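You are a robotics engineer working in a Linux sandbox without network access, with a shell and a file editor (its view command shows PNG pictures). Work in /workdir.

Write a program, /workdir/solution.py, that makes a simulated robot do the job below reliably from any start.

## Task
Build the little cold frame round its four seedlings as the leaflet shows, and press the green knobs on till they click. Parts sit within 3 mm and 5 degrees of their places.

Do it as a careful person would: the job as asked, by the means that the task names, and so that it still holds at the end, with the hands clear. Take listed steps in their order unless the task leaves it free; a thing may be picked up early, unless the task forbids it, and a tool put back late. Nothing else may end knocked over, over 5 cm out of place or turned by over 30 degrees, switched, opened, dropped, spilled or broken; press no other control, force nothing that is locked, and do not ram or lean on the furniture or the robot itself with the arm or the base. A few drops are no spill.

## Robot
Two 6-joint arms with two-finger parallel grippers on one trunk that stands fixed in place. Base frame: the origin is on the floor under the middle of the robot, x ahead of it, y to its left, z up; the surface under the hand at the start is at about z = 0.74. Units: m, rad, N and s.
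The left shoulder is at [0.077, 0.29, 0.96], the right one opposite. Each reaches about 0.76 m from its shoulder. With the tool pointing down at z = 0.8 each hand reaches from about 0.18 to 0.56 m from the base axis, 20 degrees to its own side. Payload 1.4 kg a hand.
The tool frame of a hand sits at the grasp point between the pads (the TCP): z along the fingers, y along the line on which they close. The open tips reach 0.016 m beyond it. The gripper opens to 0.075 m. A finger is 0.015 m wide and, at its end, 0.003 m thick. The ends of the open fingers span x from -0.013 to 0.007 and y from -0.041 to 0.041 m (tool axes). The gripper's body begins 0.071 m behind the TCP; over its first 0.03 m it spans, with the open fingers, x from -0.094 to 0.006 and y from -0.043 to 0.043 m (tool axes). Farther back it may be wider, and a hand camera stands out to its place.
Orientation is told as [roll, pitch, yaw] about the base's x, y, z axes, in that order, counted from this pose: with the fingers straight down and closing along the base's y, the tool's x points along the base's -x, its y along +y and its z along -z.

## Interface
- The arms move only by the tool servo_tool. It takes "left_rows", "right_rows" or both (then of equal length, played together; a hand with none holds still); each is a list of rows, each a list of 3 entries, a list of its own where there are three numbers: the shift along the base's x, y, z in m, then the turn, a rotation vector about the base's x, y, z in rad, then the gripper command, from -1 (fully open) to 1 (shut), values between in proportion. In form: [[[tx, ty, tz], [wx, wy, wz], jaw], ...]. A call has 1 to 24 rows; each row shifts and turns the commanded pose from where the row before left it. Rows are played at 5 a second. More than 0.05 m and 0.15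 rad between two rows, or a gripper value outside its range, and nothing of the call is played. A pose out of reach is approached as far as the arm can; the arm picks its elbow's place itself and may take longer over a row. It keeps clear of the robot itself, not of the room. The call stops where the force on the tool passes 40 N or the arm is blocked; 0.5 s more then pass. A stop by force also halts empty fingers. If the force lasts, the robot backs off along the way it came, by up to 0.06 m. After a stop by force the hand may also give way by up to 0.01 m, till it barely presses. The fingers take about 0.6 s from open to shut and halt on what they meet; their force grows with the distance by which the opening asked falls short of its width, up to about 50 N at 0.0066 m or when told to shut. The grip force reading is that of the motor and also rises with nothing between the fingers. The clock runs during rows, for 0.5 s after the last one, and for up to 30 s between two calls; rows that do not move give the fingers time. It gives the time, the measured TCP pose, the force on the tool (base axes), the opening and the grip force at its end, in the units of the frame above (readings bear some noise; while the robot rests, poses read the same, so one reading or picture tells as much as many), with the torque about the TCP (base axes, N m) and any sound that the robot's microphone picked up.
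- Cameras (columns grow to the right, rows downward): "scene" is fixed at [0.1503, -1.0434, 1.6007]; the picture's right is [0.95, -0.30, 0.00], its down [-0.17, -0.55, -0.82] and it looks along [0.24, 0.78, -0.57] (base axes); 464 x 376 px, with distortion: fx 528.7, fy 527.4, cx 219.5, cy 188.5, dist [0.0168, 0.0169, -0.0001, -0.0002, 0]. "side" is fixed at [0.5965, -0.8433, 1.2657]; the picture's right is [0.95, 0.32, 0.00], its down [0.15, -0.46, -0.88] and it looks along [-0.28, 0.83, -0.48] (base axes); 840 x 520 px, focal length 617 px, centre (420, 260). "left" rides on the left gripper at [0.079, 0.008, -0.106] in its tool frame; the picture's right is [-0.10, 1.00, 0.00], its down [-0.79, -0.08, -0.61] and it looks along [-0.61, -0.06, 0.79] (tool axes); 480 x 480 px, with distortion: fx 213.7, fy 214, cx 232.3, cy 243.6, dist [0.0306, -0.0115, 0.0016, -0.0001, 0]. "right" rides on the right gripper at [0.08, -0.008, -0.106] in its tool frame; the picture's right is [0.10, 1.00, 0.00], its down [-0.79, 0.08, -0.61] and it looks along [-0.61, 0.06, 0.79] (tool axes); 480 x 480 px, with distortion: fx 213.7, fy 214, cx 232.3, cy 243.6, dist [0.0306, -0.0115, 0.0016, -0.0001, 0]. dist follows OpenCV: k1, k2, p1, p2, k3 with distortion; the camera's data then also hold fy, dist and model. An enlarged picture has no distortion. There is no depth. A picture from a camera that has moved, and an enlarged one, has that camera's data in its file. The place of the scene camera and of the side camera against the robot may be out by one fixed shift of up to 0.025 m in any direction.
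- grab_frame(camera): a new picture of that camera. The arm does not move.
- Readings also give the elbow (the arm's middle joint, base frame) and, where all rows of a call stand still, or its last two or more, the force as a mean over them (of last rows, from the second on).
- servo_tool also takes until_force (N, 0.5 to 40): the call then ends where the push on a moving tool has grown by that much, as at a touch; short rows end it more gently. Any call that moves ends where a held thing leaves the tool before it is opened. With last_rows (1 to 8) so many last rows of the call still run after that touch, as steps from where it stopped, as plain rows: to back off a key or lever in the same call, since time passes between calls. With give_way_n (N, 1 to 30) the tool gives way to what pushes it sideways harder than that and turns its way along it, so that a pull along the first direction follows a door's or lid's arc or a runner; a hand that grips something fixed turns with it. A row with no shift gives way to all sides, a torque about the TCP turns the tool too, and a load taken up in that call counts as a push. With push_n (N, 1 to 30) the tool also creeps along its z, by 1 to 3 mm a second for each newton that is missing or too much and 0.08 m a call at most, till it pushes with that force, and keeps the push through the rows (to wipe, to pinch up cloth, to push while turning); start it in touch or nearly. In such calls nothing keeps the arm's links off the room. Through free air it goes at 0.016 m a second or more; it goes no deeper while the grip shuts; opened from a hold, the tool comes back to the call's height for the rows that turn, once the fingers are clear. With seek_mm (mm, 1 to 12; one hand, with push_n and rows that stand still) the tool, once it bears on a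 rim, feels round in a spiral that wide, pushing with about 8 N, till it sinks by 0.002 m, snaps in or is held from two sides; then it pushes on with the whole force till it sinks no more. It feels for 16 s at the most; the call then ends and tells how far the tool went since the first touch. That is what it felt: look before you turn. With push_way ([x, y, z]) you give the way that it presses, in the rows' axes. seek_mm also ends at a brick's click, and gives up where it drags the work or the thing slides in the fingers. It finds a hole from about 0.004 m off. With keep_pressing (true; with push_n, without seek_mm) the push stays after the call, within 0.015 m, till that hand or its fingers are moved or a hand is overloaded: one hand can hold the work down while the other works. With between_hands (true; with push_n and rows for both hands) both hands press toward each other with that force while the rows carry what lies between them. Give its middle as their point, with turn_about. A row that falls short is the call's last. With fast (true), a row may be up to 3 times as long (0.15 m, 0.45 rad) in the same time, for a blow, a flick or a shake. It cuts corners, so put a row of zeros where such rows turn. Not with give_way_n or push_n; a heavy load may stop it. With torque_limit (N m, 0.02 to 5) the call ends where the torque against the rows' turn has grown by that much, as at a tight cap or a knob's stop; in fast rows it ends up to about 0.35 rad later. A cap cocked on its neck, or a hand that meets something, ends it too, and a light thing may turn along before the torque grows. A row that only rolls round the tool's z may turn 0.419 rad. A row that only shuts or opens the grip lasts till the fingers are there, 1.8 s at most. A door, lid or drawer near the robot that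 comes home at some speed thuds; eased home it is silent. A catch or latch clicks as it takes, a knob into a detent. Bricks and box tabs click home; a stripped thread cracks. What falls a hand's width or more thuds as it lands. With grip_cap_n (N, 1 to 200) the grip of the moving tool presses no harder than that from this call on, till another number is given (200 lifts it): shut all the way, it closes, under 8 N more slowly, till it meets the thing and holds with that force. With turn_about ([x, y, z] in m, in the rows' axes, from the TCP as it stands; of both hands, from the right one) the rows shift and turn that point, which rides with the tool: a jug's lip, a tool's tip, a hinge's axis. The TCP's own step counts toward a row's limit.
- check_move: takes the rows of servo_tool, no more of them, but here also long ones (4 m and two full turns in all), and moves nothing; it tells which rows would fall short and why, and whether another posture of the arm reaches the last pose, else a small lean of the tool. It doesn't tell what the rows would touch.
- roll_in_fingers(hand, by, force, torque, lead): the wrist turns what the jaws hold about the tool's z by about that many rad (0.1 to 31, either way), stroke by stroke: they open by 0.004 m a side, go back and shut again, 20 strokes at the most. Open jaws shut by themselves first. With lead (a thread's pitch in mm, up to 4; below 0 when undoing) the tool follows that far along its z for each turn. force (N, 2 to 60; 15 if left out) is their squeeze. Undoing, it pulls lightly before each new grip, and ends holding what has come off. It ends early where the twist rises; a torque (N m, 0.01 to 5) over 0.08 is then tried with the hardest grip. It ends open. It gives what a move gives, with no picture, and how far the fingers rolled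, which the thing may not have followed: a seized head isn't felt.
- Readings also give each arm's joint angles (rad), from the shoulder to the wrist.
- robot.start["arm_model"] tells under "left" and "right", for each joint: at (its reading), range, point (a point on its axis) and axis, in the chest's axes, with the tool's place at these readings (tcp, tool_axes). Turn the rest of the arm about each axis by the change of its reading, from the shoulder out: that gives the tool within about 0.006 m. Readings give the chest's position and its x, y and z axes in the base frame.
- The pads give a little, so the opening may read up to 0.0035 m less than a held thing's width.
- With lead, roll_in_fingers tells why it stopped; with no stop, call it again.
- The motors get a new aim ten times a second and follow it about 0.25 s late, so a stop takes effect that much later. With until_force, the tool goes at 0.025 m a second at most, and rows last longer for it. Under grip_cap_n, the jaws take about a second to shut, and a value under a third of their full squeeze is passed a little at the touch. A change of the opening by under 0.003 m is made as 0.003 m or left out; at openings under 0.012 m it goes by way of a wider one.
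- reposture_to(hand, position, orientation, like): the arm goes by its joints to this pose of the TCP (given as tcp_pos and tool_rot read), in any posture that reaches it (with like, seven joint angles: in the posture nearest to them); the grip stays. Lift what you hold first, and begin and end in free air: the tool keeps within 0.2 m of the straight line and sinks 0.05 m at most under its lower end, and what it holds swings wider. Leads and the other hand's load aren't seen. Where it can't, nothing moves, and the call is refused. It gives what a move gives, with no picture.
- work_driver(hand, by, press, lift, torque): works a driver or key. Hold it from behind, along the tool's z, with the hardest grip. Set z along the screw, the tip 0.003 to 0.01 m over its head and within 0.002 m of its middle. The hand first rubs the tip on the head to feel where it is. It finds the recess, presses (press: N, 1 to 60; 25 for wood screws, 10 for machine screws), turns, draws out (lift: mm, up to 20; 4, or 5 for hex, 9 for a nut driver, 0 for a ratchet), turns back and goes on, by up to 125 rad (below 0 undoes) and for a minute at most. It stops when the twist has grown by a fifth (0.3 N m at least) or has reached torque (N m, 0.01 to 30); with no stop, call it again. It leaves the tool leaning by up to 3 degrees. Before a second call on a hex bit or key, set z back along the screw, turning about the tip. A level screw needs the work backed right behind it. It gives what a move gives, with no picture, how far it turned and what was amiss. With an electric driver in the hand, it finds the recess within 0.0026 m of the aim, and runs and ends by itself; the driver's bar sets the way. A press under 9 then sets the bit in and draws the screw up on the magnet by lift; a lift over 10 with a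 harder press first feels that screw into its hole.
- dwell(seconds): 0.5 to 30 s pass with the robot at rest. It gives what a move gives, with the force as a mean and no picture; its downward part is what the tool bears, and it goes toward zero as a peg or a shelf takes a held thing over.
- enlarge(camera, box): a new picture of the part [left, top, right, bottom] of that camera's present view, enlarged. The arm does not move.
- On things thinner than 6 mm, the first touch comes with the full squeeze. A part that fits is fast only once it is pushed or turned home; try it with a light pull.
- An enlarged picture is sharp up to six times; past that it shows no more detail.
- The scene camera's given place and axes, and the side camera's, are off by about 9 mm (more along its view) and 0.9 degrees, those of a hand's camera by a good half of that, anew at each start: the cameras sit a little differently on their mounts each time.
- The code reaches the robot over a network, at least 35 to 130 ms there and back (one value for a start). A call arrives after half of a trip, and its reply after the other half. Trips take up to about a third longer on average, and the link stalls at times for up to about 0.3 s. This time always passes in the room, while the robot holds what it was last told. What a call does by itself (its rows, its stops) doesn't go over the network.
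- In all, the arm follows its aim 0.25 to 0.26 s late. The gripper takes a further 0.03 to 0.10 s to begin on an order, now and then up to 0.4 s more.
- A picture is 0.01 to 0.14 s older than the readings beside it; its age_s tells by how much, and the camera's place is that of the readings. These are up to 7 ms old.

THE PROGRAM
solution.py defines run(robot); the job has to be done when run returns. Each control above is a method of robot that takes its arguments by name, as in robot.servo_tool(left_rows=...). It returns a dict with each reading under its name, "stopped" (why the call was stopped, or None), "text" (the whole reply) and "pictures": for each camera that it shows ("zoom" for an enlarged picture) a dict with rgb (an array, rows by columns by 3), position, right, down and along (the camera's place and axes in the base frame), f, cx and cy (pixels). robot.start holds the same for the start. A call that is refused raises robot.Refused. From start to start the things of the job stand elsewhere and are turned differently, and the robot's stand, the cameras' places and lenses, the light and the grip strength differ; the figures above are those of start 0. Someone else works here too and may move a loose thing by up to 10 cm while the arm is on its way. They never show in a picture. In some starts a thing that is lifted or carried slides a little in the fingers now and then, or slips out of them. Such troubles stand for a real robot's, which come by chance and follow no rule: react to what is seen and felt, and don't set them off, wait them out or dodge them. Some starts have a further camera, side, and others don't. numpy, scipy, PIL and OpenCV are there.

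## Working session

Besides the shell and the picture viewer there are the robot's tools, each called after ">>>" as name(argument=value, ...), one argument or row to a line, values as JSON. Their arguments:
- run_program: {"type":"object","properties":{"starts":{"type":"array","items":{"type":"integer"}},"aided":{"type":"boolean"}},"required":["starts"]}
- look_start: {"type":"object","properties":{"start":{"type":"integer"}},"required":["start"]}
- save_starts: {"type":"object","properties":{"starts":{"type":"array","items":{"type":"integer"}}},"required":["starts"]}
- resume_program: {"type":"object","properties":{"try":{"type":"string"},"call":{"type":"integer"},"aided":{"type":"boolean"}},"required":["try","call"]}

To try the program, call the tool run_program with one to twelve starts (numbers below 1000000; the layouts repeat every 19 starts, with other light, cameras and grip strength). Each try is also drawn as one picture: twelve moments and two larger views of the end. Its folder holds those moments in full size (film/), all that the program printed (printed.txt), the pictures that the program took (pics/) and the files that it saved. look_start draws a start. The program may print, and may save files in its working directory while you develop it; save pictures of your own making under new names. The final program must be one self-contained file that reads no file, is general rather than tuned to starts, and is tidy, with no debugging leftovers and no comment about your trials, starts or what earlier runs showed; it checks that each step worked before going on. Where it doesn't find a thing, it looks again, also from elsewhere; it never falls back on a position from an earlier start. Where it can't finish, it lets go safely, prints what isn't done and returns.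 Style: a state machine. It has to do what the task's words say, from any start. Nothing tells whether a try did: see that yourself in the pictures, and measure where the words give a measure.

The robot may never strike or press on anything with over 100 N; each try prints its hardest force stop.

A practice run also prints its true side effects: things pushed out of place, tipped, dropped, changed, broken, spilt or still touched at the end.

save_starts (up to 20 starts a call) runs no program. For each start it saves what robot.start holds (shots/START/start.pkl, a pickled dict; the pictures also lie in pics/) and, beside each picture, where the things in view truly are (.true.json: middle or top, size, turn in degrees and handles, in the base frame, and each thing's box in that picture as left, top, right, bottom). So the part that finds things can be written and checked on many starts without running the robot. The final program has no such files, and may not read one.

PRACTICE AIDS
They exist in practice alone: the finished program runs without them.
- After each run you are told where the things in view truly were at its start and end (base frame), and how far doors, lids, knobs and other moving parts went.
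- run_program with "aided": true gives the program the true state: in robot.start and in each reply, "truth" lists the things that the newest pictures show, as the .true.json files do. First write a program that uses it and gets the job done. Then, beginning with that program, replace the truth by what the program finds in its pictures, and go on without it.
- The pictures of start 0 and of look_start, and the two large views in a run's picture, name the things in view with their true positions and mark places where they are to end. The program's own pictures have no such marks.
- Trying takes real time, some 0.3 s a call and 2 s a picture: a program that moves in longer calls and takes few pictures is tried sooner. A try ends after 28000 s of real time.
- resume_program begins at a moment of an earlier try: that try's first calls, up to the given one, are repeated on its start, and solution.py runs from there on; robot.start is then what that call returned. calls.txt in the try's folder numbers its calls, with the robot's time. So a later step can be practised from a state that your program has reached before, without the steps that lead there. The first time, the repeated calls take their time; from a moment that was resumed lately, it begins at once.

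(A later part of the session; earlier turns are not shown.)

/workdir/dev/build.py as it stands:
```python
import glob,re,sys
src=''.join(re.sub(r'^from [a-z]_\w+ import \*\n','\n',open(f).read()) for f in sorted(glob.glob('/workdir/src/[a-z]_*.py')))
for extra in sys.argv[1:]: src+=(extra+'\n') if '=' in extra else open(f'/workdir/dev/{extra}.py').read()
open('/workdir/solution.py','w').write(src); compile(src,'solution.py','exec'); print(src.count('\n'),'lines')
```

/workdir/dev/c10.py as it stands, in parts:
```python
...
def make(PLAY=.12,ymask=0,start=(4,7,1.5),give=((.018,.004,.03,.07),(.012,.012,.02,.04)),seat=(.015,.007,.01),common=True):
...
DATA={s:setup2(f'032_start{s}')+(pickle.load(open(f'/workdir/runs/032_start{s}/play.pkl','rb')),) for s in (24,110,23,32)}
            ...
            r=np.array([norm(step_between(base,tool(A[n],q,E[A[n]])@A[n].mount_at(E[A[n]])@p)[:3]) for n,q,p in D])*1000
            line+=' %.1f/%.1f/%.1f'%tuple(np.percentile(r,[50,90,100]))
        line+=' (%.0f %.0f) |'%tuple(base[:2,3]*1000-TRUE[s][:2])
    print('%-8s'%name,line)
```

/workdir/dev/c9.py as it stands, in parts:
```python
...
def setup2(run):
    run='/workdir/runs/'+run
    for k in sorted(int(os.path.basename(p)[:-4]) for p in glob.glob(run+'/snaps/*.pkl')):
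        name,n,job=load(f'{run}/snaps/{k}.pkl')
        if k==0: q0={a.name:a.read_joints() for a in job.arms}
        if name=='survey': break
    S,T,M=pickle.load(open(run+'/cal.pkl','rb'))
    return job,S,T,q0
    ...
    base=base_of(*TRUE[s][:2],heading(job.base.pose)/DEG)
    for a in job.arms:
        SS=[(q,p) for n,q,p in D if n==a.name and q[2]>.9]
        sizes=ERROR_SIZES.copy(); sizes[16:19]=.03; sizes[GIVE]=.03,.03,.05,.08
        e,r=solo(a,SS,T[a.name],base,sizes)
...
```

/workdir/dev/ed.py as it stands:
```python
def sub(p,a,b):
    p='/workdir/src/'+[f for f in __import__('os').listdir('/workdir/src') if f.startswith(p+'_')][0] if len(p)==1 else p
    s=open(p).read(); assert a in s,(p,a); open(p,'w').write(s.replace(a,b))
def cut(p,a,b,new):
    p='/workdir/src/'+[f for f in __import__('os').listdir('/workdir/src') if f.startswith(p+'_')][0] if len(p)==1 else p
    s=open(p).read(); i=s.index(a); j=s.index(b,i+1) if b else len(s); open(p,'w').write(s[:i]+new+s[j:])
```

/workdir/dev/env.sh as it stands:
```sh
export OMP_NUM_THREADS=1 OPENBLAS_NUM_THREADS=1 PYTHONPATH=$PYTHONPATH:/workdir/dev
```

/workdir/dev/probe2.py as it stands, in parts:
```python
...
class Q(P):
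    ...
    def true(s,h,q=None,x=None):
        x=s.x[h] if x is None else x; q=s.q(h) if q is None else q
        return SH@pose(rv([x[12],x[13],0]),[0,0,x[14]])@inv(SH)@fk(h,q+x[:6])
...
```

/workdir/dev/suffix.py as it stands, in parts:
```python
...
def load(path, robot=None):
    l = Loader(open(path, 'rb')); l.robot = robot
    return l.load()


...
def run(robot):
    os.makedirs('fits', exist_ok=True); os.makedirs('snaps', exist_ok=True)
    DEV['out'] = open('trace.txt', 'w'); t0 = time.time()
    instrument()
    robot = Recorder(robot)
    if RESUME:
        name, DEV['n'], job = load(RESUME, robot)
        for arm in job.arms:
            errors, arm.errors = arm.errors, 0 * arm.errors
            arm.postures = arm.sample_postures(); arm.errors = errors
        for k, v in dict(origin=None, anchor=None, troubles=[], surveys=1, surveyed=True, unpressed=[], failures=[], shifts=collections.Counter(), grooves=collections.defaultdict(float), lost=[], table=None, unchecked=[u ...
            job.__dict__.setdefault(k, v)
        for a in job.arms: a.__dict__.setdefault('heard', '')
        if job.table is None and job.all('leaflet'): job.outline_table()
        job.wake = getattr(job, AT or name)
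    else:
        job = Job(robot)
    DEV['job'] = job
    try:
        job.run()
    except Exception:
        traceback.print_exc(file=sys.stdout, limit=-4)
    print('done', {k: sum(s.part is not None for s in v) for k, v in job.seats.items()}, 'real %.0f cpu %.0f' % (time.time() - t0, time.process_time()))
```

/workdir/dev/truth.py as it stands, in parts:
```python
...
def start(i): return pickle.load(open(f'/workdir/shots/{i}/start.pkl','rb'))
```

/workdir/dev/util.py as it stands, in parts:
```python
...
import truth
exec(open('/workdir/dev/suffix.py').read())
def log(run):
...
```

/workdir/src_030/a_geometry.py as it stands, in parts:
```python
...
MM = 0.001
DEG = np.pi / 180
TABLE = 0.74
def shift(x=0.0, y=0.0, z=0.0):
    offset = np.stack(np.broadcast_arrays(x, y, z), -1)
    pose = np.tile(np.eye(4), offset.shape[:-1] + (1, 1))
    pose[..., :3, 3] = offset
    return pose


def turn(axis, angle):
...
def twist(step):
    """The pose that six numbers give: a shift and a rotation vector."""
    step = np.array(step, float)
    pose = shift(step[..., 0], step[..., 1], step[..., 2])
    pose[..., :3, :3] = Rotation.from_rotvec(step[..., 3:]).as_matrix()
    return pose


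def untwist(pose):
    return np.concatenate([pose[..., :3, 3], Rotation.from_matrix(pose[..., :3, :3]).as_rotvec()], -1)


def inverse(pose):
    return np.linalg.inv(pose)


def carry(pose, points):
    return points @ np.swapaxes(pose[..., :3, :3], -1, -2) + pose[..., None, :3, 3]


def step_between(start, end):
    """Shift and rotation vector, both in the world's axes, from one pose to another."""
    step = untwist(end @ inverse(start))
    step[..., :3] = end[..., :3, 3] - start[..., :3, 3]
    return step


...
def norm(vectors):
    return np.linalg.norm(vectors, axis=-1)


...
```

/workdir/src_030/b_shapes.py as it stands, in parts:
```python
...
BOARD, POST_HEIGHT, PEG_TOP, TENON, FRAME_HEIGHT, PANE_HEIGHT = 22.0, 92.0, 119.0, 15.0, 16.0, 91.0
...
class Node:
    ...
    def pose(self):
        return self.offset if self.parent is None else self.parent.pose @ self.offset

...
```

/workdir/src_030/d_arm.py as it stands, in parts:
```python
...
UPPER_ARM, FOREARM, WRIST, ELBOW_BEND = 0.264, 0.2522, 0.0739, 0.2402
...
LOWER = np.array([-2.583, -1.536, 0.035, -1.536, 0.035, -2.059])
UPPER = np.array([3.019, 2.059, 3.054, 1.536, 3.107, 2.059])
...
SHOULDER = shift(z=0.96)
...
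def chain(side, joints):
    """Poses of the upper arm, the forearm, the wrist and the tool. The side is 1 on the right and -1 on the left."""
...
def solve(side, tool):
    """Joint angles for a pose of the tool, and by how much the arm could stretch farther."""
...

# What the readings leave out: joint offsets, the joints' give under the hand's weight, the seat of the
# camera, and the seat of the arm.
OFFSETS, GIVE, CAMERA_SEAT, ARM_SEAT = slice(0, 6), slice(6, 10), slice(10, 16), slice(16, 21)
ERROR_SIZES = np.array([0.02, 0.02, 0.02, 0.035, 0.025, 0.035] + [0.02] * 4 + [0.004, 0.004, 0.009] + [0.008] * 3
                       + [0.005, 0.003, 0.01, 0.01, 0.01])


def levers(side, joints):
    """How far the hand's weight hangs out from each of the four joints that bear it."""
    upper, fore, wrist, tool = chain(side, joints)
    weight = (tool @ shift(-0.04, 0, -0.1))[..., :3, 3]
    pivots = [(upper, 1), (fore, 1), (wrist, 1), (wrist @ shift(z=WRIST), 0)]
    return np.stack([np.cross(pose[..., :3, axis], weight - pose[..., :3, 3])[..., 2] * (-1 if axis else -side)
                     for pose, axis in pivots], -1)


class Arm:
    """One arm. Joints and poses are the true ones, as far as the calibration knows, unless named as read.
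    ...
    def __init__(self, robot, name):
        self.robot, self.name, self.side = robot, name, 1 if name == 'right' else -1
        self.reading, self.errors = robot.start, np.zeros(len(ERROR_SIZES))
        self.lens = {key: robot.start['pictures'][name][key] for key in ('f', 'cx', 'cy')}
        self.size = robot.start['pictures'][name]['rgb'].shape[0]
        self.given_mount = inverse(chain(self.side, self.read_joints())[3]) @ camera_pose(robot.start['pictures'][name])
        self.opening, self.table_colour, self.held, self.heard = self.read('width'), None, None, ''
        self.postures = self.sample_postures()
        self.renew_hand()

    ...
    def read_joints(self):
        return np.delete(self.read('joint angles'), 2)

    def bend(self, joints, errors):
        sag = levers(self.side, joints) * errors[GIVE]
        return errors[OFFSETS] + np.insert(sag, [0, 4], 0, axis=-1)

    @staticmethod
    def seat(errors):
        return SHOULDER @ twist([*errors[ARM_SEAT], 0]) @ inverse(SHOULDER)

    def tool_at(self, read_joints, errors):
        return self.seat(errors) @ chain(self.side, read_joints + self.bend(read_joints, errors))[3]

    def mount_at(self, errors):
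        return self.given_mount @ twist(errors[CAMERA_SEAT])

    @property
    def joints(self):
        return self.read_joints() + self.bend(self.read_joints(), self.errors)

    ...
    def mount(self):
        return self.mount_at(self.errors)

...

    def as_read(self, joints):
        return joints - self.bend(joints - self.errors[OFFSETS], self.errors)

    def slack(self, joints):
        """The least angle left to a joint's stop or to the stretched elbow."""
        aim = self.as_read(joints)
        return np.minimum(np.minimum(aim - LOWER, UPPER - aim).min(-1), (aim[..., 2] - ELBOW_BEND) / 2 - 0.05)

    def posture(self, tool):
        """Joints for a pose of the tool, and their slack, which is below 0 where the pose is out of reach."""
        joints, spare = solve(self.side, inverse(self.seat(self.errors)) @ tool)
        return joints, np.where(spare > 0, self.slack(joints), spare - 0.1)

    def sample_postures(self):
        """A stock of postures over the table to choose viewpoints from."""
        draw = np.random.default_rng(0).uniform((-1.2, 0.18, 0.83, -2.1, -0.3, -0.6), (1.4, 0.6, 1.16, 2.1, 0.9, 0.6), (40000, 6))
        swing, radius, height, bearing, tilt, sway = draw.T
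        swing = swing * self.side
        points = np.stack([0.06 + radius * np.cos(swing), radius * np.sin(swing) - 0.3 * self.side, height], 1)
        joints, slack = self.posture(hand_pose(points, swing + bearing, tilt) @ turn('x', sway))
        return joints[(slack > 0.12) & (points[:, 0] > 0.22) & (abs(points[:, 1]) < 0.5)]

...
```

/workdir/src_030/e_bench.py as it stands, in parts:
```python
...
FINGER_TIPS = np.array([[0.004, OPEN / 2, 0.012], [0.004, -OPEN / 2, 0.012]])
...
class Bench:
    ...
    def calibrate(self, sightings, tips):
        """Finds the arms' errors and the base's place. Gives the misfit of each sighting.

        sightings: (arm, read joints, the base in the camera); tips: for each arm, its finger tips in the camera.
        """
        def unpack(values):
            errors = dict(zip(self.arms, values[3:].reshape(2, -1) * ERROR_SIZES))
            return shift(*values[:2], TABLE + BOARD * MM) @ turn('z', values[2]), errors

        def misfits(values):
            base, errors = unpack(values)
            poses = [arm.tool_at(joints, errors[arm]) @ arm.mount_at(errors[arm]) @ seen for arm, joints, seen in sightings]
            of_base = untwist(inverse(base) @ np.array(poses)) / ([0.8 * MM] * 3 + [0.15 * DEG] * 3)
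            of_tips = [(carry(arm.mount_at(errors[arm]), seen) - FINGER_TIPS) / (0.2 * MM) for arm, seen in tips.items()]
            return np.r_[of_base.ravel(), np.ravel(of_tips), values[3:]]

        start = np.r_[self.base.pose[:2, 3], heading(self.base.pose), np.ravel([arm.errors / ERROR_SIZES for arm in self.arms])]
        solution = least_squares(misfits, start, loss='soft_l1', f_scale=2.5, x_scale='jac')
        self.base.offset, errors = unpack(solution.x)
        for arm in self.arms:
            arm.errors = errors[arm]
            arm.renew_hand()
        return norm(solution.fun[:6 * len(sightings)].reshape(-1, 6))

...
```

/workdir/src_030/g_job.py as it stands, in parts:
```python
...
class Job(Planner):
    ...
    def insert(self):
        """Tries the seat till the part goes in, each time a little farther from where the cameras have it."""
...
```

```bash
cd /workdir/dev; . ./env.sh; cat > c11.py <<'E'
import c10
from c10 import *
def scaled(side,joints,step,PLAY):
    ch=solve(side,shift(*step)@chain(side,joints)[3])[0]-joints
    return joints+ch/np.maximum(1,abs(ch).max(-1,keepdims=True)/PLAY)
def clipped(side,joints,step,PLAY):
    ch=solve(side,shift(*step)@chain(side,joints)[3])[0]-joints
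    return joints+ch.clip(-PLAY,PLAY)
def dls(lam,n=1):
  def f(side,joints,step,PLAY):
    goal=shift(*step)@chain(side,joints)[3]; q=joints
    for _ in range(n):
        t=chain(side,q)[3]; J=step_between(t[...,None,:,:],chain(side,q[...,None,:]+1e-5*np.eye(6))[3])/1e-5
        e=step_between(t,goal)
        q=q+(J@np.linalg.solve(np.swapaxes(J,-1,-2)@J+lam**2*np.eye(6),e[...,None]))[...,0]
    ch=q-joints
    return joints+ch/np.maximum(1,abs(ch).max(-1,keepdims=True)/PLAY)
  return f
def sb(a,b):
    a,b=np.broadcast_arrays(a,b); return step0(a.reshape(-1,4,4),b.reshape(-1,4,4)).reshape(a.shape[:-2]+(6,))
step0=step_between; step_between=sb
for name,f,P in (('radial',shifted,.12),('radial',shifted,.14),('scaled',scaled,.12),('scaled',scaled,.14),('dls.01',dls(.01),.12),('dls.02',dls(.02),.12),('dls.03',dls(.03),.12),('dls.03x3',dls(.03,3),.12)):
    c10.shifted=f
    tool,cal=make(PLAY=P,ymask=1,common=False); line=''
    for s,(job,S,T,q0,F) in DATA.items():
        base,E=cal(job,S,T,q0); A={a.name:a for a in job.arms}
        for D in [F]+[W]*(s==24):
            r=np.array([norm(step_between(base,tool(A[n],q,E[A[n]])@A[n].mount_at(E[A[n]])@p)[:3]) for n,q,p in D if q[2]>.4])*1000
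            line+=' %.1f/%.1f/%.1f'%tuple(np.percentile(r,[50,90,100]))
        line+=' (%.0f %.0f) |'%tuple(base[:2,3]*1000-TRUE[s][:2])
    print('%-8s'%name,P,line)
E
python c11.py; cat ../src/f_plan.py
```

```text
radial   0.12  2.3/4.2/6.7 1.5/2.7/4.5 (-1 3) | 1.7/3.5/4.0 (1 -1) | 1.9/2.5/2.9 (-2 0) | 1.5/2.9/4.1 (0 3) |
radial   0.14  2.3/4.2/6.8 1.5/2.6/4.7 (-0 3) | 1.7/3.2/3.8 (1 -0) | 1.9/2.4/2.5 (-2 0) | 1.5/2.9/4.1 (0 3) |
scaled   0.12  2.3/7.3/12.0 1.7/3.0/7.8 (-1 0) | 2.1/3.6/6.3 (-1 2) | 2.1/4.0/6.2 (-2 0) | 1.9/3.4/4.3 (0 3) |
scaled   0.14  2.3/6.5/11.4 1.7/3.0/7.3 (-0 -1) | 2.1/3.7/5.8 (-0 2) | 2.1/3.0/5.4 (-2 0) | 1.9/3.1/4.1 (0 3) |
dls.01   0.12  2.2/5.7/8.5 1.7/3.0/6.4 (-3 -2) | 1.9/3.4/5.2 (-0 -0) | 1.9/2.3/2.9 (-3 1) | 1.6/2.9/4.1 (-1 4) |
dls.02   0.12  1.8/4.8/8.9 1.7/2.9/5.9 (-3 -1) | 1.8/3.7/4.5 (0 -1) | 2.0/2.6/3.1 (-3 2) | 1.6/2.9/4.1 (-1 3) |
dls.03   0.12  2.0/5.1/9.3 1.7/2.9/6.4 (-3 -1) | 1.8/3.5/4.5 (-1 -1) | 2.1/3.2/4.3 (-4 3) | 1.7/2.8/4.1 (-2 3) |
dls.03x3 0.12  2.1/6.0/6.8 1.7/3.0/5.9 (-1 -0) | 2.0/3.5/4.5 (-0 2) | 2.0/2.5/3.5 (-2 0) | 1.5/2.9/4.1 (-0 3) |
from e_bench import *

# ----------------------------------------------------------------------------
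# How each kind of part is held, where it goes, and which grasp suits a move.
# ----------------------------------------------------------------------------

class Handling:
    """How a kind of part is held and put in; given in millimetres, degrees and newtons.

    styles: (height on the part, offset along it, lean of the hand, depth toward the finger tips, cost).
    Each style is tried from a number of bearings. entry: how far above its seat the part first meets it.
    care: the share of the usual room that the hand leaves round the part and other things.
    """

    def __init__(self, kind, width, styles, bearings, lift, hover=0, entry=0, home=3.5, squeeze=200, care=1.0, floor=-100, posts=()):
        height, along, tilt, depth, costs = np.array(styles, float).T
        grasps = shift(along * MM, 0, height * MM) @ turn('y', -tilt * DEG) @ DOWN @ shift(2 * MM, 0, -depth * MM)
        sunk = floor * MM - carry(grasps, FINGER.skin)[..., 2].min(1)
        grasps = shift(z=sunk.clip(0, None)) @ grasps
        around = [Thing(kind, shift(z=1.0))] + [Thing('post', shift(x * MM, 0, 1.0)) for x in posts]
        free = clearance([Thing('palm', shift(z=1.0) @ grasps, shape=PALM)], around) > 6 * MM
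        free &= clearance([Thing('finger', shift(z=1.0) @ grasps, shape=FINGER)], around[1:]) > 3 * MM
        self.grasps = turn('z', np.arange(bearings) * 2 * np.pi / bearings) @ grasps[free, None]
        self.costs = (costs + (abs(tilt - 15) / 35) ** 2)[free, None]
        self.width, self.lift, self.hover, self.entry, self.home = np.array([width, lift, hover, entry, home]) * MM
        self.squeeze, self.care, self.opening = squeeze, care, (width + 4 + 12 * care) * MM
        self.turns = range(0, bearings, max(1, round(SHAPES[kind].symmetry / (2 * np.pi) * bearings)))


def styles(heights, offsets, tilts, depths, price=0.0):
    """Every combination; the first height, offset and depth are the best ones."""
    return [(h, a, t, d, 0.3 * (h != heights[0]) + price * abs(a) + 1.0 * (d != depths[0]))
            for h, a, t, d in itertools.product(heights, offsets, tilts, depths)]


TILTS = (-15, 0, 10, 20, 30, 40, 50, 60)
HANDLING = {
    'base': Handling('base', 21, styles([-6], [-42, 42], TILTS, [13]), 2, lift=40, floor=-8),
    'pot': Handling('pot', 46, styles([42], [0], TILTS[1:], [2]) + [(43, -short, 64, 11, 1 + short / 3) for short in (0, 4, 7, 10)], 24,
                    lift=60, hover=80, entry=WELL_DEPTH, squeeze=10),
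    'post': Handling('post', 22, styles([76, 58], [0], TILTS, [0]), 4, lift=55, hover=60, entry=TENON),
    'short pane': Handling('short pane', 4, styles([82, 64], [0, -20, 20, 35], TILTS, [0], 0.015), 2,
                           lift=35, hover=125, entry=POST_HEIGHT, posts=(-65, 65)),
    'long pane': Handling('long pane', 4, styles([82, 64], [0, -25, 25, -50, 50], TILTS, [0], 0.015), 2,
                          lift=35, hover=125, entry=POST_HEIGHT, posts=(-95, 95)),
    'frame': Handling('frame', 26, styles([5], [0, -15], TILTS, [13], 0.03), 2, lift=40, hover=40, entry=PEG_TOP - POST_HEIGHT, floor=1.5),
    'knob': Handling('knob', 22, styles([16], [0], TILTS[1:], [6]), 24, lift=70, hover=35, entry=11.5, home=5.5, floor=5),
    'lid': Handling('lid', 20, styles([25], [0], TILTS[1:], [3]), 24, lift=55, hover=40, entry=5.7, home=2.5, floor=8)}
HANDLING['frame'].grasps = turn('z', 90 * DEG) @ HANDLING['frame'].grasps
POT_TILTS = (0, 15, 30, 45, 55, 60, 70, 83, 96, 110, 128, -20, -35, -50, -65, -83, -110)
FALLEN = {
    'pot': Handling('pot', 46, styles([42, 28], [0], POT_TILTS, [4, 10]), 24, lift=60, care=0.5),
    'post': Handling('post', 22, styles([58, 76, 30], [0], (0, 30, 58, 66, 74, 90, 115, -60, -90, -115), [9.5]), 4, lift=55, care=0.5),
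    'knob': Handling('knob', 22, styles([16], [0], (0, 25, 50, 83, 110, 130, 148, -50, -83, -110), [10.5, 12.5]), 24, lift=70, care=0.5)}


def handling_at(kind, poses):
    return FALLEN[kind] if kind in FALLEN and np.min(lean(poses)) > LEANING else HANDLING[kind]


def seat_at(x, y, z, yaw=0):
    return shift(x * MM, y * MM, z * MM) @ turn('z', yaw * DEG)


# The leaflet's steps in their order, each with its seats on the base.
SEATS = {'pot': [seat_at(x, y, -WELL_DEPTH) for x, y in WELLS],
         'post': [seat_at(x, y, 0, 180 + 90 * k) for k, (x, y) in enumerate(CORNERS)],
         'short pane': [seat_at(x, 0, 0, 90) for x in (-95, 95)],
         'long pane': [seat_at(0, y, 0) for y in (-65, 65)],
         'frame': [seat_at(0, 0, POST_HEIGHT)],
         'knob': [seat_at(x, y, POST_HEIGHT + FRAME_HEIGHT) for x, y in CORNERS],
         'lid': [seat_at(x, 0, POST_HEIGHT + LEDGE) for x in (-44.5, 44.5)]}


def rate(arm, tools, rise, opening, obstacles=None, care=1.0):
    """What it costs to bring the hand straight down to each of the tool poses; infinite where it can't be done."""
    costs = np.full(tools.shape[:-2], np.inf)
    usable = (tools[..., 2, :3] @ HAND_CORNERS.T).min(-1) + tools[..., 2, 3] > TABLE
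    joints, slack = arm.posture(shift(z=np.array([0, rise / 2, rise + 0.005])) @ tools[usable][:, None])
    reached = slack.min(-1) > 0.03 * care
    usable[usable] = reached
    costs[usable] = 0.08 / slack[reached].min(-1).clip(0.01, None)
    if obstacles is not None and reached.any():
        parts = arm.parts(joints[reached].reshape(-1, 6), opening)
        fingers, rest = [clearance(group, obstacles).reshape(-1, 3).min(1) for group in (parts[:2], parts[2:3] + parts[4:])]
        tight = ramp(fingers, 8 * MM, 0) + 2 * ramp(rest, 25 * MM, 0) + 3 * ((fingers < 1 * MM) | (rest < 5 * MM))
        costs[usable] += np.where((fingers > (3 * care - 2) * MM) & (rest > 5 * care * MM), tight, np.inf)
    return costs


class Seat(Node):
    """A place for a kind of part, on the table or in a holder.

    The part comes down from hover and first meets the holder at entry; both are heights above the seat.
    """

    def __init__(self, kind, offset, holder, cost=0.0):
        super().__init__(offset, holder)
        handling, self.part, self.cost = HANDLING[kind], None, cost
        self.hover, self.entry = (handling.hover, handling.entry) if holder else (handling.lift, 0.0)
        if holder and holder.kind == 'pane rack':
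            self.entry = (SLOT_TOP - SLOT_FLOOR) * MM


Move = collections.namedtuple('Move', 'arm thing grasp seat')
RELEASE_GAP = 3 * MM
RELAY, OUT_OF_REACH = 9.0, 40.0
WALLS = ('pot', 'post', 'short pane', 'long pane', 'frame')


def standing(pose):
    """The pose without the little lean that a part has in its holder."""
    return upright(pose, pose[2, 3]) if lean(pose) < LEANING else pose


def pairing_costs(picks, places):
    """For each part and seat the cost of the best grasp for both, or of a relay between two grasps."""
    direct = (picks[..., None, :, :, :] + places).min((-1, -2, -3))
    apart = picks.min((-1, -2, -3)).clip(None, OUT_OF_REACH)[..., None] + places.min((-1, -2, -3)).clip(None, OUT_OF_REACH)
    return np.minimum(direct, apart + RELAY)


def cheapest_pairing(costs):
    """The least sum over the last two axes (parts and seats) when each part gets a seat of its own."""
    parts, seats = costs.shape[-2:]
    if parts > seats:
        return cheapest_pairing(np.swapaxes(costs, -1, -2))
    return np.min([costs[..., range(parts), order].sum(-1) for order in itertools.permutations(range(seats), parts)], axis=0)


class Planner(Bench):
    def __init__(self, robot):
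        super().__init__(robot)
        self.seats, self.homes, self.failures, self.shifts = {}, {}, [], collections.Counter()

    def lay_out_seats(self):
        self.seats = {kind: [Seat(kind, offset, self.base) for offset in offsets] for kind, offsets in SEATS.items()}

    def free_seats(self, kind):
        return [seat for seat in self.seats[kind] if seat.part is None]

    def unseat(self, thing):
        for seat in self.seats[thing.kind]:
            if seat.part is thing:
                seat.part = None

    def loose(self, *kinds):
        return [thing for kind in kinds for thing in self.all(kind) if all(seat.part is not thing for seat in self.seats[kind])]

    def fallen(self):
        return [thing for thing in self.loose(*FALLEN) if thing.leans()]

    def ready(self, *kinds):
        return [thing for thing in self.loose(*kinds) if thing not in self.fallen()]

    def fixtures(self, without):
        return [thing for thing in self.things if thing is not without] + [STAND]

    def walls(self):
        return [Thing(kind, seat.pose) for kind in WALLS for seat in self.seats[kind]]

    def lift(self, thing):
        """How far the thing has to be raised to be free."""
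        handling = HANDLING[thing.kind]
        return max(handling.lift, handling.hover * (thing.parent is self.base))

    def pick_costs(self, kind, poses, obstacles=None, lift=0.0):
        """Costs by arm, style and bearing, on the last three axes."""
        handling = handling_at(kind, poses)
        tools = poses[..., None, None, :, :] @ handling.grasps
        costs = [rate(arm, tools, max(lift, handling.lift), handling.opening, obstacles, handling.care) for arm in self.arms]
        return np.stack(costs, -3) + handling.costs

    def picks(self, thing):
        """The costs of picking the thing up now. An arm and a lean of the hand that have failed with it cost more."""
        costs = self.pick_costs(thing.kind, standing(thing.pose), self.fixtures(thing), self.lift(thing))
        tilts = lean(handling_at(thing.kind, thing.pose).grasps)
        for move in self.failures:
            costs[self.arms.index(move.arm)] += 1.5 * (move.thing is thing) * (abs(tilts - lean(move.grasp)) < 5 * DEG)
        return costs

    def place_costs(self, handling, poses, hover, obstacles=None):
        """Costs by arm, style and bearing, with the part turned the best of the ways that look alike."""
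        tools = poses[..., None, None, :, :] @ handling.grasps
        costs = np.stack([rate(arm, tools, hover, handling.width + 2 * RELEASE_GAP, obstacles) for arm in self.arms], -3)
        return np.min([np.roll(costs, k, -1) for k in handling.turns], axis=0)

    def seat_costs(self, handling, seats, obstacles=None):
        return self.place_costs(handling, np.array([seat.pose for seat in seats]), seats[0].hover, obstacles)

    def taken(self, seat, thing):
        others = [other for other in self.loose(*SEATS) if other is not thing]
        return clearance([Thing(thing.kind, shift(z=np.linspace(0, seat.hover, 4)) @ seat.pose)], others, table=False).min() < 1 * MM

    def move_of(self, thing, seat, costs):
        arm, style, bearing = np.unravel_index(costs.argmin(), costs.shape)
        return Move(self.arms[arm], thing, handling_at(thing.kind, thing.pose).grasps[style, bearing], seat)

    def table_stops(self, thing, rest=STANDING):
        """Free places on the table for the thing in this way of resting. Tight ones cost more."""
        yaws = (0, 90)[:1 + bool(thing.shape.symmetry)] if rest is STANDING else range(0, 360, 45)
        x, y, yaw = grid(np.arange(0.27, 0.6, 0.03), np.arange(-0.42, 0.48, 0.03), yaws).T
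        poses = shift(x, y, TABLE) @ turn('z', yaw * DEG) @ rest
        room = clearance([Thing(thing.kind, poses)], self.fixtures(thing), table=False) * self.on_table(poses) * self.on_table(shift(x, y))
        return [Seat(thing.kind, poses[k], None, 3 * ramp(room[k], 0.032, 0.015)) for k in np.argsort(-room)[:400] if room[k] > 0.015]

    def stops(self, thing):
        """Places where the thing can be stood on its way."""
        holes = [(seat.offset, self.base) for seat in self.free_seats(thing.kind)]
        if thing.kind == 'post':
            holes += [(seat_at(0, y, BOARD), rack) for rack in self.all('post rack') for y in POST_HOLES]
            holes = [(offset @ turn('z', k * 90 * DEG), holder) for offset, holder in holes for k in range(4)]
        elif 'pane' in thing.kind:
            holes += [(seat_at(0, y, SLOT_FLOOR), rack) for rack in self.all('pane rack') for y in PANE_SLOTS]
        else:
            return self.table_stops(thing)
        stops = [Seat(thing.kind, offset, holder) for offset, holder in holes]
        return [stop for stop in stops if not self.taken(stop, thing)]

    def plan_relay(self, thing, stops, places, coming=()):
        """A move to one of the stops from which the thing gets on at these costs, also once the coming things stand in the way."""
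        picks, handling = self.picks(thing), handling_at(thing.kind, thing.pose)
        if not stops or not np.isfinite(picks.min() + places.min()):
            return None
        poses, costs, hover = np.array([stop.pose for stop in stops]), np.array([stop.cost for stop in stops]), stops[0].hover

        def legs(chosen, obstacles):
            first = picks + self.place_costs(handling, poses[chosen], hover, obstacles)
            second = self.pick_costs(thing.kind, poses[chosen], obstacles and [*obstacles, *coming], hover) + places
            return first, first.min((1, 2, 3)) + second.min((1, 2, 3)) + costs[chosen]

        guesses = np.concatenate([legs(slice(start, start + 50), None)[1] for start in range(0, len(stops), 50)])
        order = np.argsort(guesses)[:np.isfinite(guesses).sum()]
        for start in range(0, min(len(order), 80), 16):
            likely = order[start:start + 16]
            first, totals = legs(likely, self.fixtures(thing))
            if np.isfinite(totals.min()):
                return self.move_of(thing, stops[likely[totals.argmin()]], first[totals.argmin()])
        return None

    def plan_parking(self, thing):
        """A move that stands the thing where it is easy to get at when its turn comes."""
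        places = self.seat_costs(HANDLING[thing.kind], self.free_seats(thing.kind) or self.seats[thing.kind]).clip(None, RELAY).mean(0)
        return self.plan_relay(thing, self.stops(thing), places, [] if thing.kind in WALLS else self.walls())

    def plan_righting(self):
        """A move that stands a fallen part up, or else lays it down so that it is nearer to being stood up."""
        for thing in self.fallen():
            if np.isfinite(self.picks(thing).min()):
                move = self.plan_parking(thing)
                places = self.seat_costs(FALLEN[thing.kind], self.stops(thing)).min(0)
                for rest in RESTS[thing.kind]:
                    if not move and LEANING < lean(rest) < max(lean(thing.pose), np.pi / 2) + 10 * DEG:
                        move, places = self.plan_relay(thing, self.table_stops(thing, rest), places), np.zeros_like(places)
                if move and self.shifts[thing] < 6:
                    self.shifts[thing] += 1
                    return move
        return None

    def plan_freeing(self):
        """A move that sets aside a neighbour of a fallen part that no hand can get at."""
        for thing in self.fallen():
            if not np.isfinite(self.picks(thing).min()):
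                gaps = {other: clearance([thing], [other], table=False)[0] for other in self.all('pot') + self.ready('knob', 'lid', 'frame')}
                for other in sorted(gaps, key=gaps.get):
                    move = other is not thing and gaps[other] < 0.025 and self.shifts[other] < 2 and self.plan_parking(other)
                    if move:
                        self.shifts[other] += 2
                        return move
        return None

    def plan_clearing(self):
        """A move that sets aside a knob or a lid that the walls would shut off."""
        for thing in self.ready('knob', 'lid'):
            obstacles = [other for other in self.fixtures(thing) if other.kind not in WALLS] + self.walls()
            if self.free_seats('post') and not self.shifts[thing] and self.pick_costs(thing.kind, thing.pose, obstacles).min() > 2.2:
                move = self.plan_parking(thing)
                if move:
                    self.shifts[thing] += 1
                    return move
        return None

    def plan_press(self, seat):
        """A move that takes hold of a knob on its peg."""
        costs = self.picks(seat.part)
        if not np.isfinite(costs.min()):
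            raise Trouble('no grasp reaches the loose knob')
        return self.move_of(seat.part, seat, costs)

    def plan_move(self, kind):
        """The move that leaves the rest of the step easiest: near parts and hard seats go first, relays before all."""
        things, seats = self.ready(kind), self.free_seats(kind)
        if not things:
            raise Trouble(f'no grasp gets the fallen {kind} up')
        staying = [other for other in self.fixtures(None) if other not in things]
        later = pairing_costs(self.pick_costs(kind, np.array([standing(thing.pose) for thing in things]), staying),
                              self.seat_costs(HANDLING[kind], seats, staying))
        options = []
        for (i, thing), (j, seat) in itertools.product(enumerate(things), enumerate(seats)):
            if not self.taken(seat, thing):
                rest = np.delete(np.delete(later, i, 0), j, 1)
                total = 0.7 * later[i, j] + (cheapest_pairing(rest) if rest.size else 0)
                options.append((total + 8 * thing.pose[0, 3] - 0.3 * later[:, j].min(), i, j))
        for _, i, j in sorted(options):
            places = self.seat_costs(HANDLING[kind], [seats[j]], self.fixtures(things[i]))[0]
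            costs = self.picks(things[i]) + places
            if costs.min() < RELAY:
                return self.move_of(things[i], seats[j], costs)
            move = self.plan_relay(things[i], self.stops(things[i]), places)
            if move:
                return move
        raise Trouble(f'no grasp gets a {kind} to its place')

    def slides(self, thing):
        """Poses to which the base or the rack can be slid, not far from where it stood, and what each costs."""
        home = self.homes.setdefault(thing, thing.pose)
        places = np.vstack([[0, 0, 0], ring(0.015, 0, count=6), ring(0.03, 0), ring(0.043, 0)])
        poses = (shift(*places.T)[:, None] @ home @ turn('z', np.array([0, -9, 9, -17, 17, -25, 25]) * DEG)).reshape(-1, 4, 4)
        poses = np.concatenate([thing.pose[None], poses])
        steps = step_between(thing.pose, poses)
        group = self.riders(thing)
        others = [other for other in self.things if other not in group]
        room = np.min([clearance([Thing(part.kind, stepped(thing.pose, share * steps) @ inverse(thing.pose) @ part.pose)
                                  for part in group], others, table=False) for share in (0.5, 1.0)], axis=0)
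        costs = 2 + norm(steps[:, :3]) / 0.03 + norm(steps[:, 3:]) / 0.4 + 0.4 * (0.005 - room).clip(0, None) / MM
        costs += (0, 3, np.inf)[min(self.shifts[thing], 2)]
        costs[0] = 0
        return poses, costs

    def plan_slide(self, kind):
        """A move that slides the empty base or the pane rack, if that brings parts or seats into easy reach."""
        rack, = self.all('pane rack')
        base_is_empty = len(self.riders(self.base)) == 1
        if not base_is_empty and 'pane' not in kind:
            return None
        racks, efforts = self.slides(rack)
        bases, base_costs = self.slides(self.base) if base_is_empty else (self.base.pose[None], np.zeros(1))
        efforts = efforts + base_costs[:, None]
        for step in ('post', 'short pane', 'long pane', 'frame'):
            things, seats = self.ready(step), self.free_seats(step)
            if things and seats:
                sources = [racks @ thing.offset if thing.parent is rack else thing.pose[None] for thing in things]
                picks = self.pick_costs(step, np.stack(np.broadcast_arrays(*sources), 1))
                places = self.place_costs(HANDLING[step], bases[:, None] @ [seat.offset for seat in seats], seats[0].hover)
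                efforts = efforts + cheapest_pairing(np.array([pairing_costs(picks, place) for place in places]))
        to_base, to_rack = np.unravel_index(efforts.argmin(), efforts.shape)
        if base_is_empty and to_base:
            handles, goal = [self.base], bases[to_base] @ inverse(self.base.pose)
        elif 'pane' in kind and to_rack:
            handles, goal = self.riders(rack)[1:], racks[to_rack] @ inverse(rack.pose)
        else:
            return None
        costs = [self.pick_costs(handle.kind, standing(handle.pose), self.fixtures(handle))
                 + self.pick_costs(handle.kind, goal @ standing(handle.pose)) for handle in handles]
        best = int(np.argmin([cost.min() for cost in costs]))
        if not np.isfinite(costs[best].min()):
            return None
        return self.move_of(handles[best], Node(goal @ standing(handles[best].pose)), costs[best])
```

```bash
cd /workdir/dev; . ./env.sh; python - <<'E'
from ed import *
cut('d',"# What the readings leave out","def levers",'''# What the readings leave out: joint offsets, the joints' give under the hand's weight, the seat of the
# camera, a steady shift of the hand, and the tilt of the arm's mount.
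OFFSETS, GIVE, CAMERA_SEAT, HAND_SHIFT, ARM_TILT = slice(0, 6), slice(6, 10), slice(10, 16), slice(16, 19), slice(19, 21)
ERROR_SIZES = np.array([0.02, 0.02, 0.02, 0.05, 0.025, 0.035] + [0.012, 0.012, 0.02, 0.04] + [0.004, 0.004, 0.009] + [0.008] * 3
                       + [0.015, 0.007, 0.01] + [0.01, 0.01])
USUAL_GIVE = np.array([0.018, 0.004, 0.03, 0.07])
ELBOW_PLAY = 0.13


def shifted(side, joints, step):
    """The joints with the hand shifted by a small step. A nearly stretched elbow follows only part of the way."""
    moved = solve(side, shift(*step) @ chain(side, joints)[3])[0]
    bending = (moved - joints)[..., 2:3]
    return moved + (bending - bending.clip(-ELBOW_PLAY, ELBOW_PLAY)) * (0, 0.5, -1, 0.5, 0, 0)


''')
cut('d',"    def bend(self","    def mount_at",'''    def bend(self, joints, errors):
        sag = levers(self.side, joints) * (USUAL_GIVE + errors[GIVE])
        return errors[OFFSETS] + np.insert(sag, [0, 4], 0, axis=-1)

    def true_joints(self, read_joints, errors):
        joints = shifted(self.side, read_joints, errors[HAND_SHIFT])
        return joints + self.bend(joints, errors)

    @staticmethod
    def seat(errors):
        return SHOULDER @ twist([0, 0, 0, *errors[ARM_TILT], 0]) @ inverse(SHOULDER)

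    def tool_at(self, read_joints, errors):
        return self.seat(errors) @ chain(self.side, self.true_joints(read_joints, errors))[3]

''')
sub('d',"return self.read_joints() + self.bend(self.read_joints(), self.errors)","return self.true_joints(self.read_joints(), self.errors)")
cut('d',"    def as_read","    def posture(",'''    def as_read(self, joints):
        return shifted(self.side, joints - self.bend(joints - self.errors[OFFSETS], self.errors), -self.errors[HAND_SHIFT])

    def slack(self, joints):
        """The least angle left to a joint's stop or to the stretched elbow."""
        aims = np.stack([self.as_read(joints), joints - self.errors[OFFSETS]])
        return np.minimum(np.minimum(aims - LOWER, UPPER - aims).min(-1), (aims[..., 2] - ELBOW_BEND) / 2 - 0.08).min(0)

''')
sub('d',"return joints[(slack > 0.12) & (points[:, 0] > 0.22)","return joints[(slack > 0.12) & (joints[:, 2] > 0.85) & (points[:, 0] > 0.22)")
sub('d',"        self.given_mount = inverse(chain(self.side, self.read_joints())[3])","        self.first_joints = self.read_joints()\n        self.given_mount = inverse(chain(self.side, self.first_joints)[3])")
sub('e','''its finger tips in the camera.
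''','''its finger tips in the camera.
        The readings are taken to be nearly right in the posture in which an arm began.
''')
sub('e','''            return np.r_[of_base.ravel(), np.ravel(of_tips), values[3:]]''','''            at_first = [(arm.tool_at(arm.first_joints, errors[arm]) - chain(arm.side, arm.first_joints)[3])[:3, 3] / (0.004, 0.007, 0.0015)
                        for arm in self.arms]
            return np.r_[of_base.ravel(), np.ravel(of_tips), np.ravel(at_first), values[3:]]''')
sub('/workdir/dev/suffix.py',"        for arm in job.arms:\n            errors,","        for arm in job.arms:\n            if not hasattr(arm, 'first_joints'): arm.errors[GIVE] -= USUAL_GIVE; arm.first_joints = None\n            errors,")
sub('/workdir/dev/util.py',"    for a in job.arms:\n        e,","    for a in job.arms:\n        if not hasattr(a,'first_joints'): a.errors[GIVE]-=USUAL_GIVE\n        e,")
E
cat > c12.py <<'E'
from c9 import *
for run in sorted(glob.glob('/workdir/runs/0[23][0269]_start*/cal.pkl')):
    run=run.split('/')[-2]
    if run<'026': continue
    s=int(run.split('start')[1])
    job,S,T,q0=setup2(run); A={a.name:a for a in job.arms}
    for a in job.arms: a.first_joints=q0[a.name]; a.errors=0*a.errors
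    t=time.time(); r=job.calibrate([(A[a],q,p) for a,q,p in S],{A[a]:t for a,t in T.items()})
    import json
    tr=[x for f in glob.glob(f'/workdir/shots/{s%19}/pics/*.true.json') for x in (lambda j:j if isinstance(j,list) else j.get('things',[]))(json.load(open(f))) if 'base' in str(x.get('name'))][0]
    print(run,(job.base.pose[:2,3]*1000-np.array(tr['middle'][:2])*1000).round(1),'%.1f %.1f'%(np.median(r),r.max()),[(a.errors[HAND_SHIFT]*1000).round().tolist() for a in job.arms],'%.1fs'%(time.time()-t))
E
python c12.py
```

```text
Traceback (most recent call last):
  File "/workdir/dev/c12.py", line 6, in <module>
    job,S,T,q0=setup2(run); A={a.name:a for a in job.arms}
               ~~~~~~^^^^^
  File "/workdir/dev/c9.py", line 10, in setup2
    return job,S,T,q0
                   ^^
UnboundLocalError: cannot access local variable 'q0' where it is not associated with a value
```

```bash
cd /workdir/dev; . ./env.sh; python - <<'E'
from ed import *
sub('/workdir/dev/c9.py',"    for k in sorted(int","    p='/workdir/shots/%s/start.pkl'%run.split('start')[1]; q0=None\n    if os.path.exists(p): st=pickle.load(open(p,'rb')); q0={n:np.delete(st[n+'_joint angles'],2) for n in ('left','right')}\n    for k in sorted(int")
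sub('/workdir/dev/c12.py',"    for a in job.arms: a.first","    if q0 is None: continue\n    for a in job.arms: a.first")
E
python c12.py
```

```text
Traceback (most recent call last):
  File "/workdir/dev/c12.py", line 12, in <module>
    print(run,(job.base.pose[:2,3]*1000-np.array(tr['middle'][:2])*1000).round(1),'%.1f %.1f'%(np.median(r),r.max()),[(a.errors[HAND_SHIFT]*1000).round().tolist() for a in job.arms],'%.1fs'%(time.time()-t))
                                                 ~~^^^^^^^^^^
KeyError: 'middle'
```

```bash
cd /workdir/dev; . ./env.sh; head -c 600 $(ls ../shots/0/pics/*.true.json | head -1); echo; cat truth.py | head -20
```

```text
{"time_s": 0.0, "things": [{"name": "frame base", "centre": [0.434, 0.069, 0.751], "size": [0.23, 0.17, 0.022], "yaw": -81.0, "tilt": 0, "foot_top_z": [0.74, 0.762], "box": [128, 148, 283, 260]}, {"name": "potted seedling", "centre": [0.565, -0.408, 0.776], "size": [0.046, 0.046, 0.072], "yaw": 4.0, "tilt": 0, "foot_top_z": [0.74, 0.812], "box": [-5, 275, 26, 301]}, {"name": "potted seedling", "centre": [0.555, -0.266, 0.776], "size": [0.046, 0.046, 0.072], "yaw": 143.0, "tilt": 0, "foot_top_z": [0.74, 0.812], "box": [46, 262, 82, 295]}, {"name": "potted seedling", "centre": [0.723, -0.251, 0.
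import json,glob,pickle,numpy as np
def things(i):
    th={}
    for f in sorted(glob.glob(f'/workdir/shots/{i}/pics/*.true.json')):
        for t in json.load(open(f))['things']:
            th[(t['name'],tuple(t['centre']))]=t
    out={}
    for k,t in th.items(): out.setdefault(k[0],[]).append(t)
    return out
def start(i): return pickle.load(open(f'/workdir/shots/{i}/start.pkl','rb'))
```

```bash
cd /workdir/dev; . ./env.sh; sed -i "s/tr\['middle'\]/tr['centre']/" c12.py; python c12.py
```

```text
026_start17 [ 1.6 -2.7] 1.1 2.1 [[-9.0, -1.0, -0.0], [2.0, -6.0, -3.0]] 9.2s
026_start18 [1.4 1.1] 2.1 5.6 [[-5.0, 2.0, -4.0], [9.0, 4.0, -8.0]] 6.0s
026_start23 [-2.8  0.7] 1.3 2.9 [[10.0, -5.0, -4.0], [-4.0, -2.0, -2.0]] 5.4s
026_start24 [-1.5 -2.5] 1.9 4.1 [[23.0, -2.0, -8.0], [15.0, -2.0, -8.0]] 8.2s
026_start26 [-3.8  3.9] 1.5 2.6 [[7.0, 6.0, -3.0], [3.0, 2.0, -4.0]] 6.0s
026_start32 [-0.3  3.8] 1.8 2.6 [[9.0, 1.0, -4.0], [-2.0, 2.0, -1.0]] 10.6s
026_start34 [-0.5 -1.2] 1.5 2.8 [[7.0, -1.0, -6.0], [11.0, 1.0, -8.0]] 8.3s
029_start100 [-1.7 -3.5] 1.5 3.3 [[23.0, -3.0, -5.0], [16.0, -4.0, -6.0]] 6.0s
029_start101 [-0.5  1.4] 1.6 2.6 [[8.0, 2.0, -5.0], [-8.0, -1.0, -4.0]] 5.0s
029_start102 [-1.2 -0.9] 1.2 2.1 [[10.0, 1.0, -5.0], [5.0, -2.0, -5.0]] 5.1s
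029_start103 [ 1.6 -3.6] 1.1 2.6 [[-4.0, -3.0, -1.0], [12.0, 3.0, -4.0]] 4.0s
029_start104 [-0.4 -2.2] 1.4 4.2 [[4.0, 1.0, -1.0], [6.0, -2.0, -6.0]] 5.7s
029_start105 [4.7 0.1] 1.8 4.8 [[10.0, -1.0, -4.0], [18.0, -4.0, -3.0]] 8.0s
029_start106 [-0.6  2.2] 1.8 2.8 [[-8.0, 10.0, -4.0], [12.0, 1.0, -5.0]] 6.7s
029_start107 [-0.6  1.9] 1.3 2.3 [[4.0, -8.0, -4.0], [18.0, -1.0, -7.0]] 5.2s
030_start108 [-0.6 -0.4] 1.3 2.4 [[9.0, -2.0, -3.0], [-3.0, -2.0, -1.0]] 5.2s
030_start109 [-2.5 -1. ] 1.7 3.5 [[4.0, -5.0, -6.0], [2.0, -7.0, -5.0]] 5.6s
030_start110 [-1.4 -0.7] 1.4 3.6 [[7.0, -1.0, -5.0], [11.0, 1.0, -7.0]] 11.2s
030_start111 [-2.6 -1.6] 1.2 2.1 [[6.0, -1.0, -5.0], [1.0, -5.0, -3.0]] 7.7s
030_start112 [ 2.7 -0.6] 1.3 3.8 [[-7.0, 3.0, 2.0], [2.0, -3.0, -1.0]] 8.6s
030_start113 [ 2.5 -1.2] 1.6 2.6 [[-3.0, 2.0, -2.0], [9.0, 3.0, -6.0]] 7.1s
030_start114 [-0.3 -2.2] 1.3 2.9 [[-3.0, 1.0, -1.0], [9.0, -2.0, -1.0]] 9.2s
030_start115 [-0.   1.2] 2.0 4.2 [[-6.0, 0.0, 2.0], [-10.0, -3.0, -1.0]] 7.6s
032_start110 [-1.3 -0.9] 1.5 4.8 [[6.0, -2.0, -2.0], [10.0, 0.0, -6.0]] 6.5s
032_start23 [-2.7  0.7] 1.4 2.4 [[10.0, -5.0, -3.0], [-4.0, -3.0, -1.0]] 6.2s
032_start24 [-1.7 -0.9] 1.4 3.9 [[23.0, 0.0, -7.0], [16.0, -0.0, -6.0]] 8.9s
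032_start32 [0.2 1.5] 1.9 3.5 [[10.0, -0.0, -4.0], [-2.0, 0.0, -1.0]] 5.9s
```

```bash
cd /workdir/dev; . ./env.sh; python - <<'E'
from ed import *
cut('e',"        def unpack(values):","        start = np.r_",'''        owners, joints, bases = map(np.array, zip(*sightings))

        def unpack(values):
            errors = dict(zip(self.arms, values[3:].reshape(2, -1) * ERROR_SIZES))
            return shift(*values[:2], TABLE + BOARD * MM) @ turn('z', values[2]), errors

        def misfits(values):
            base, errors = unpack(values)
            cameras = np.concatenate([arm.tool_at(joints[owners == arm], errors[arm]) @ arm.mount_at(errors[arm]) for arm in self.arms])
            of_base = untwist(inverse(base) @ cameras @ bases) / ([0.8 * MM] * 3 + [0.15 * DEG] * 3)
            of_tips = [(carry(arm.mount_at(errors[arm]), seen) - FINGER_TIPS) / (0.2 * MM) for arm, seen in tips.items()]
            at_first = [(arm.tool_at(arm.first_joints, errors[arm]) - chain(arm.side, arm.first_joints)[3])[:3, 3] / (0.004, 0.007, 0.0015)
                        for arm in self.arms]
            return np.r_[of_base.ravel(), np.ravel(of_tips), np.ravel(at_first), values[3:]]

''')
sub('e',"sightings: (arm, read joints, the base in the camera); tips","sightings: (arm, read joints, the base in the camera), arm after arm; tips")
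E
python c12.py | head -3; cat r1.py; ls /tmp/case_* 2>/dev/null | head
```

```text
026_start17 [ 1.6 -2.7] 1.1 2.1 [[-9.0, -1.0, -0.0], [2.0, -6.0, -3.0]] 3.2s
026_start18 [1.4 1.1] 2.1 5.6 [[-5.0, 2.0, -4.0], [9.0, 4.0, -8.0]] 2.9s
026_start23 [-2.8  0.7] 1.3 2.9 [[10.0, -5.0, -4.0], [-4.0, -2.0, -2.0]] 2.0s
from util import *
import re
rng=np.random.default_rng(int(sys.argv[1]))
res=collections.Counter()
for run in sys.argv[2:]:
    ns=[int(l.split()[0]) for l in open(f'/workdir/runs/{run}/trace.txt') if re.search(r'STATE grasp \w+ pot .*740\..* to .*752',l)]
    for n in ns[:4]:
      for rep in range(3):
        job=loadjob(run,n); t=job.move.thing; a=t.pose[:3,3]; b=job.move.seat.pose[:3,3]
        others=[o for o in job.things if o is not t]
        while True:
            p=a+(b-a)*rng.random()+rng.normal(0,.05,3); yaw=rng.random()*7
            onbase=(abs(carry(inverse(job.base.pose),p[None])[0,:2])<(.1,.07)).all()
            t.offset,t.parent=shift(p[0],p[1],TABLE+onbase*.0221)@turn('z',yaw)@RESTS['pot'][1],None
            c=clearance([t],others,table=False)[0]
            if c>0 and (rep==0 or c<.002) and job.on_table(t.pose,.02): break
        if onbase: t.ride(job.base)
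        log=[]; start=(t.middle()*1000).round(),t.pose[:2,2].round(1); t0=time.time()
        for _ in range(6):
            m=job.plan_righting() or job.plan_freeing()
            if not m: break
            log.append(say(m)); job.unseat(m.thing); m.thing.offset,m.thing.parent=m.seat.offset,m.seat.parent
        ok=not t.leans(); res[ok,len(log)]+=1
        if not ok:
            near=sorted((round(clearance([t],[o],table=False)[0]*1000),o.kind) for o in others)[:2]
            print(run,n,rep,*start,'free',np.isfinite(job.pick_costs('pot',t.pose)).sum(),'picks',np.isfinite(job.picks(t)).sum(),near,log,flush=True)
            with open('/tmp/case_%s_%d_%d.pkl'%(run,n,rep),'wb') as f: Saver(f).dump(('choose',0,job))
print(sorted(res.items()))
/tmp/case_026_start33_129_0.pkl
/tmp/case_026_start33_129_1.pkl
/tmp/case_029_start100_229_2.pkl
/tmp/case_029_start102_185_0.pkl
/tmp/case_029_start102_185_1.pkl
/tmp/case_029_start104_246_0.pkl
/tmp/case_029_start104_246_2.pkl
/tmp/case_029_start106_135_2.pkl
/tmp/case_030_112.pkl
```

```bash
cd /workdir/dev; . ./env.sh; python build.py suffix; (nice python r1.py 1 029_start100 029_start102 029_start104 029_start106 030_start112 030_start115 > /tmp/r1.txt 2>&1 &)
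```

```text
2370 lines
```

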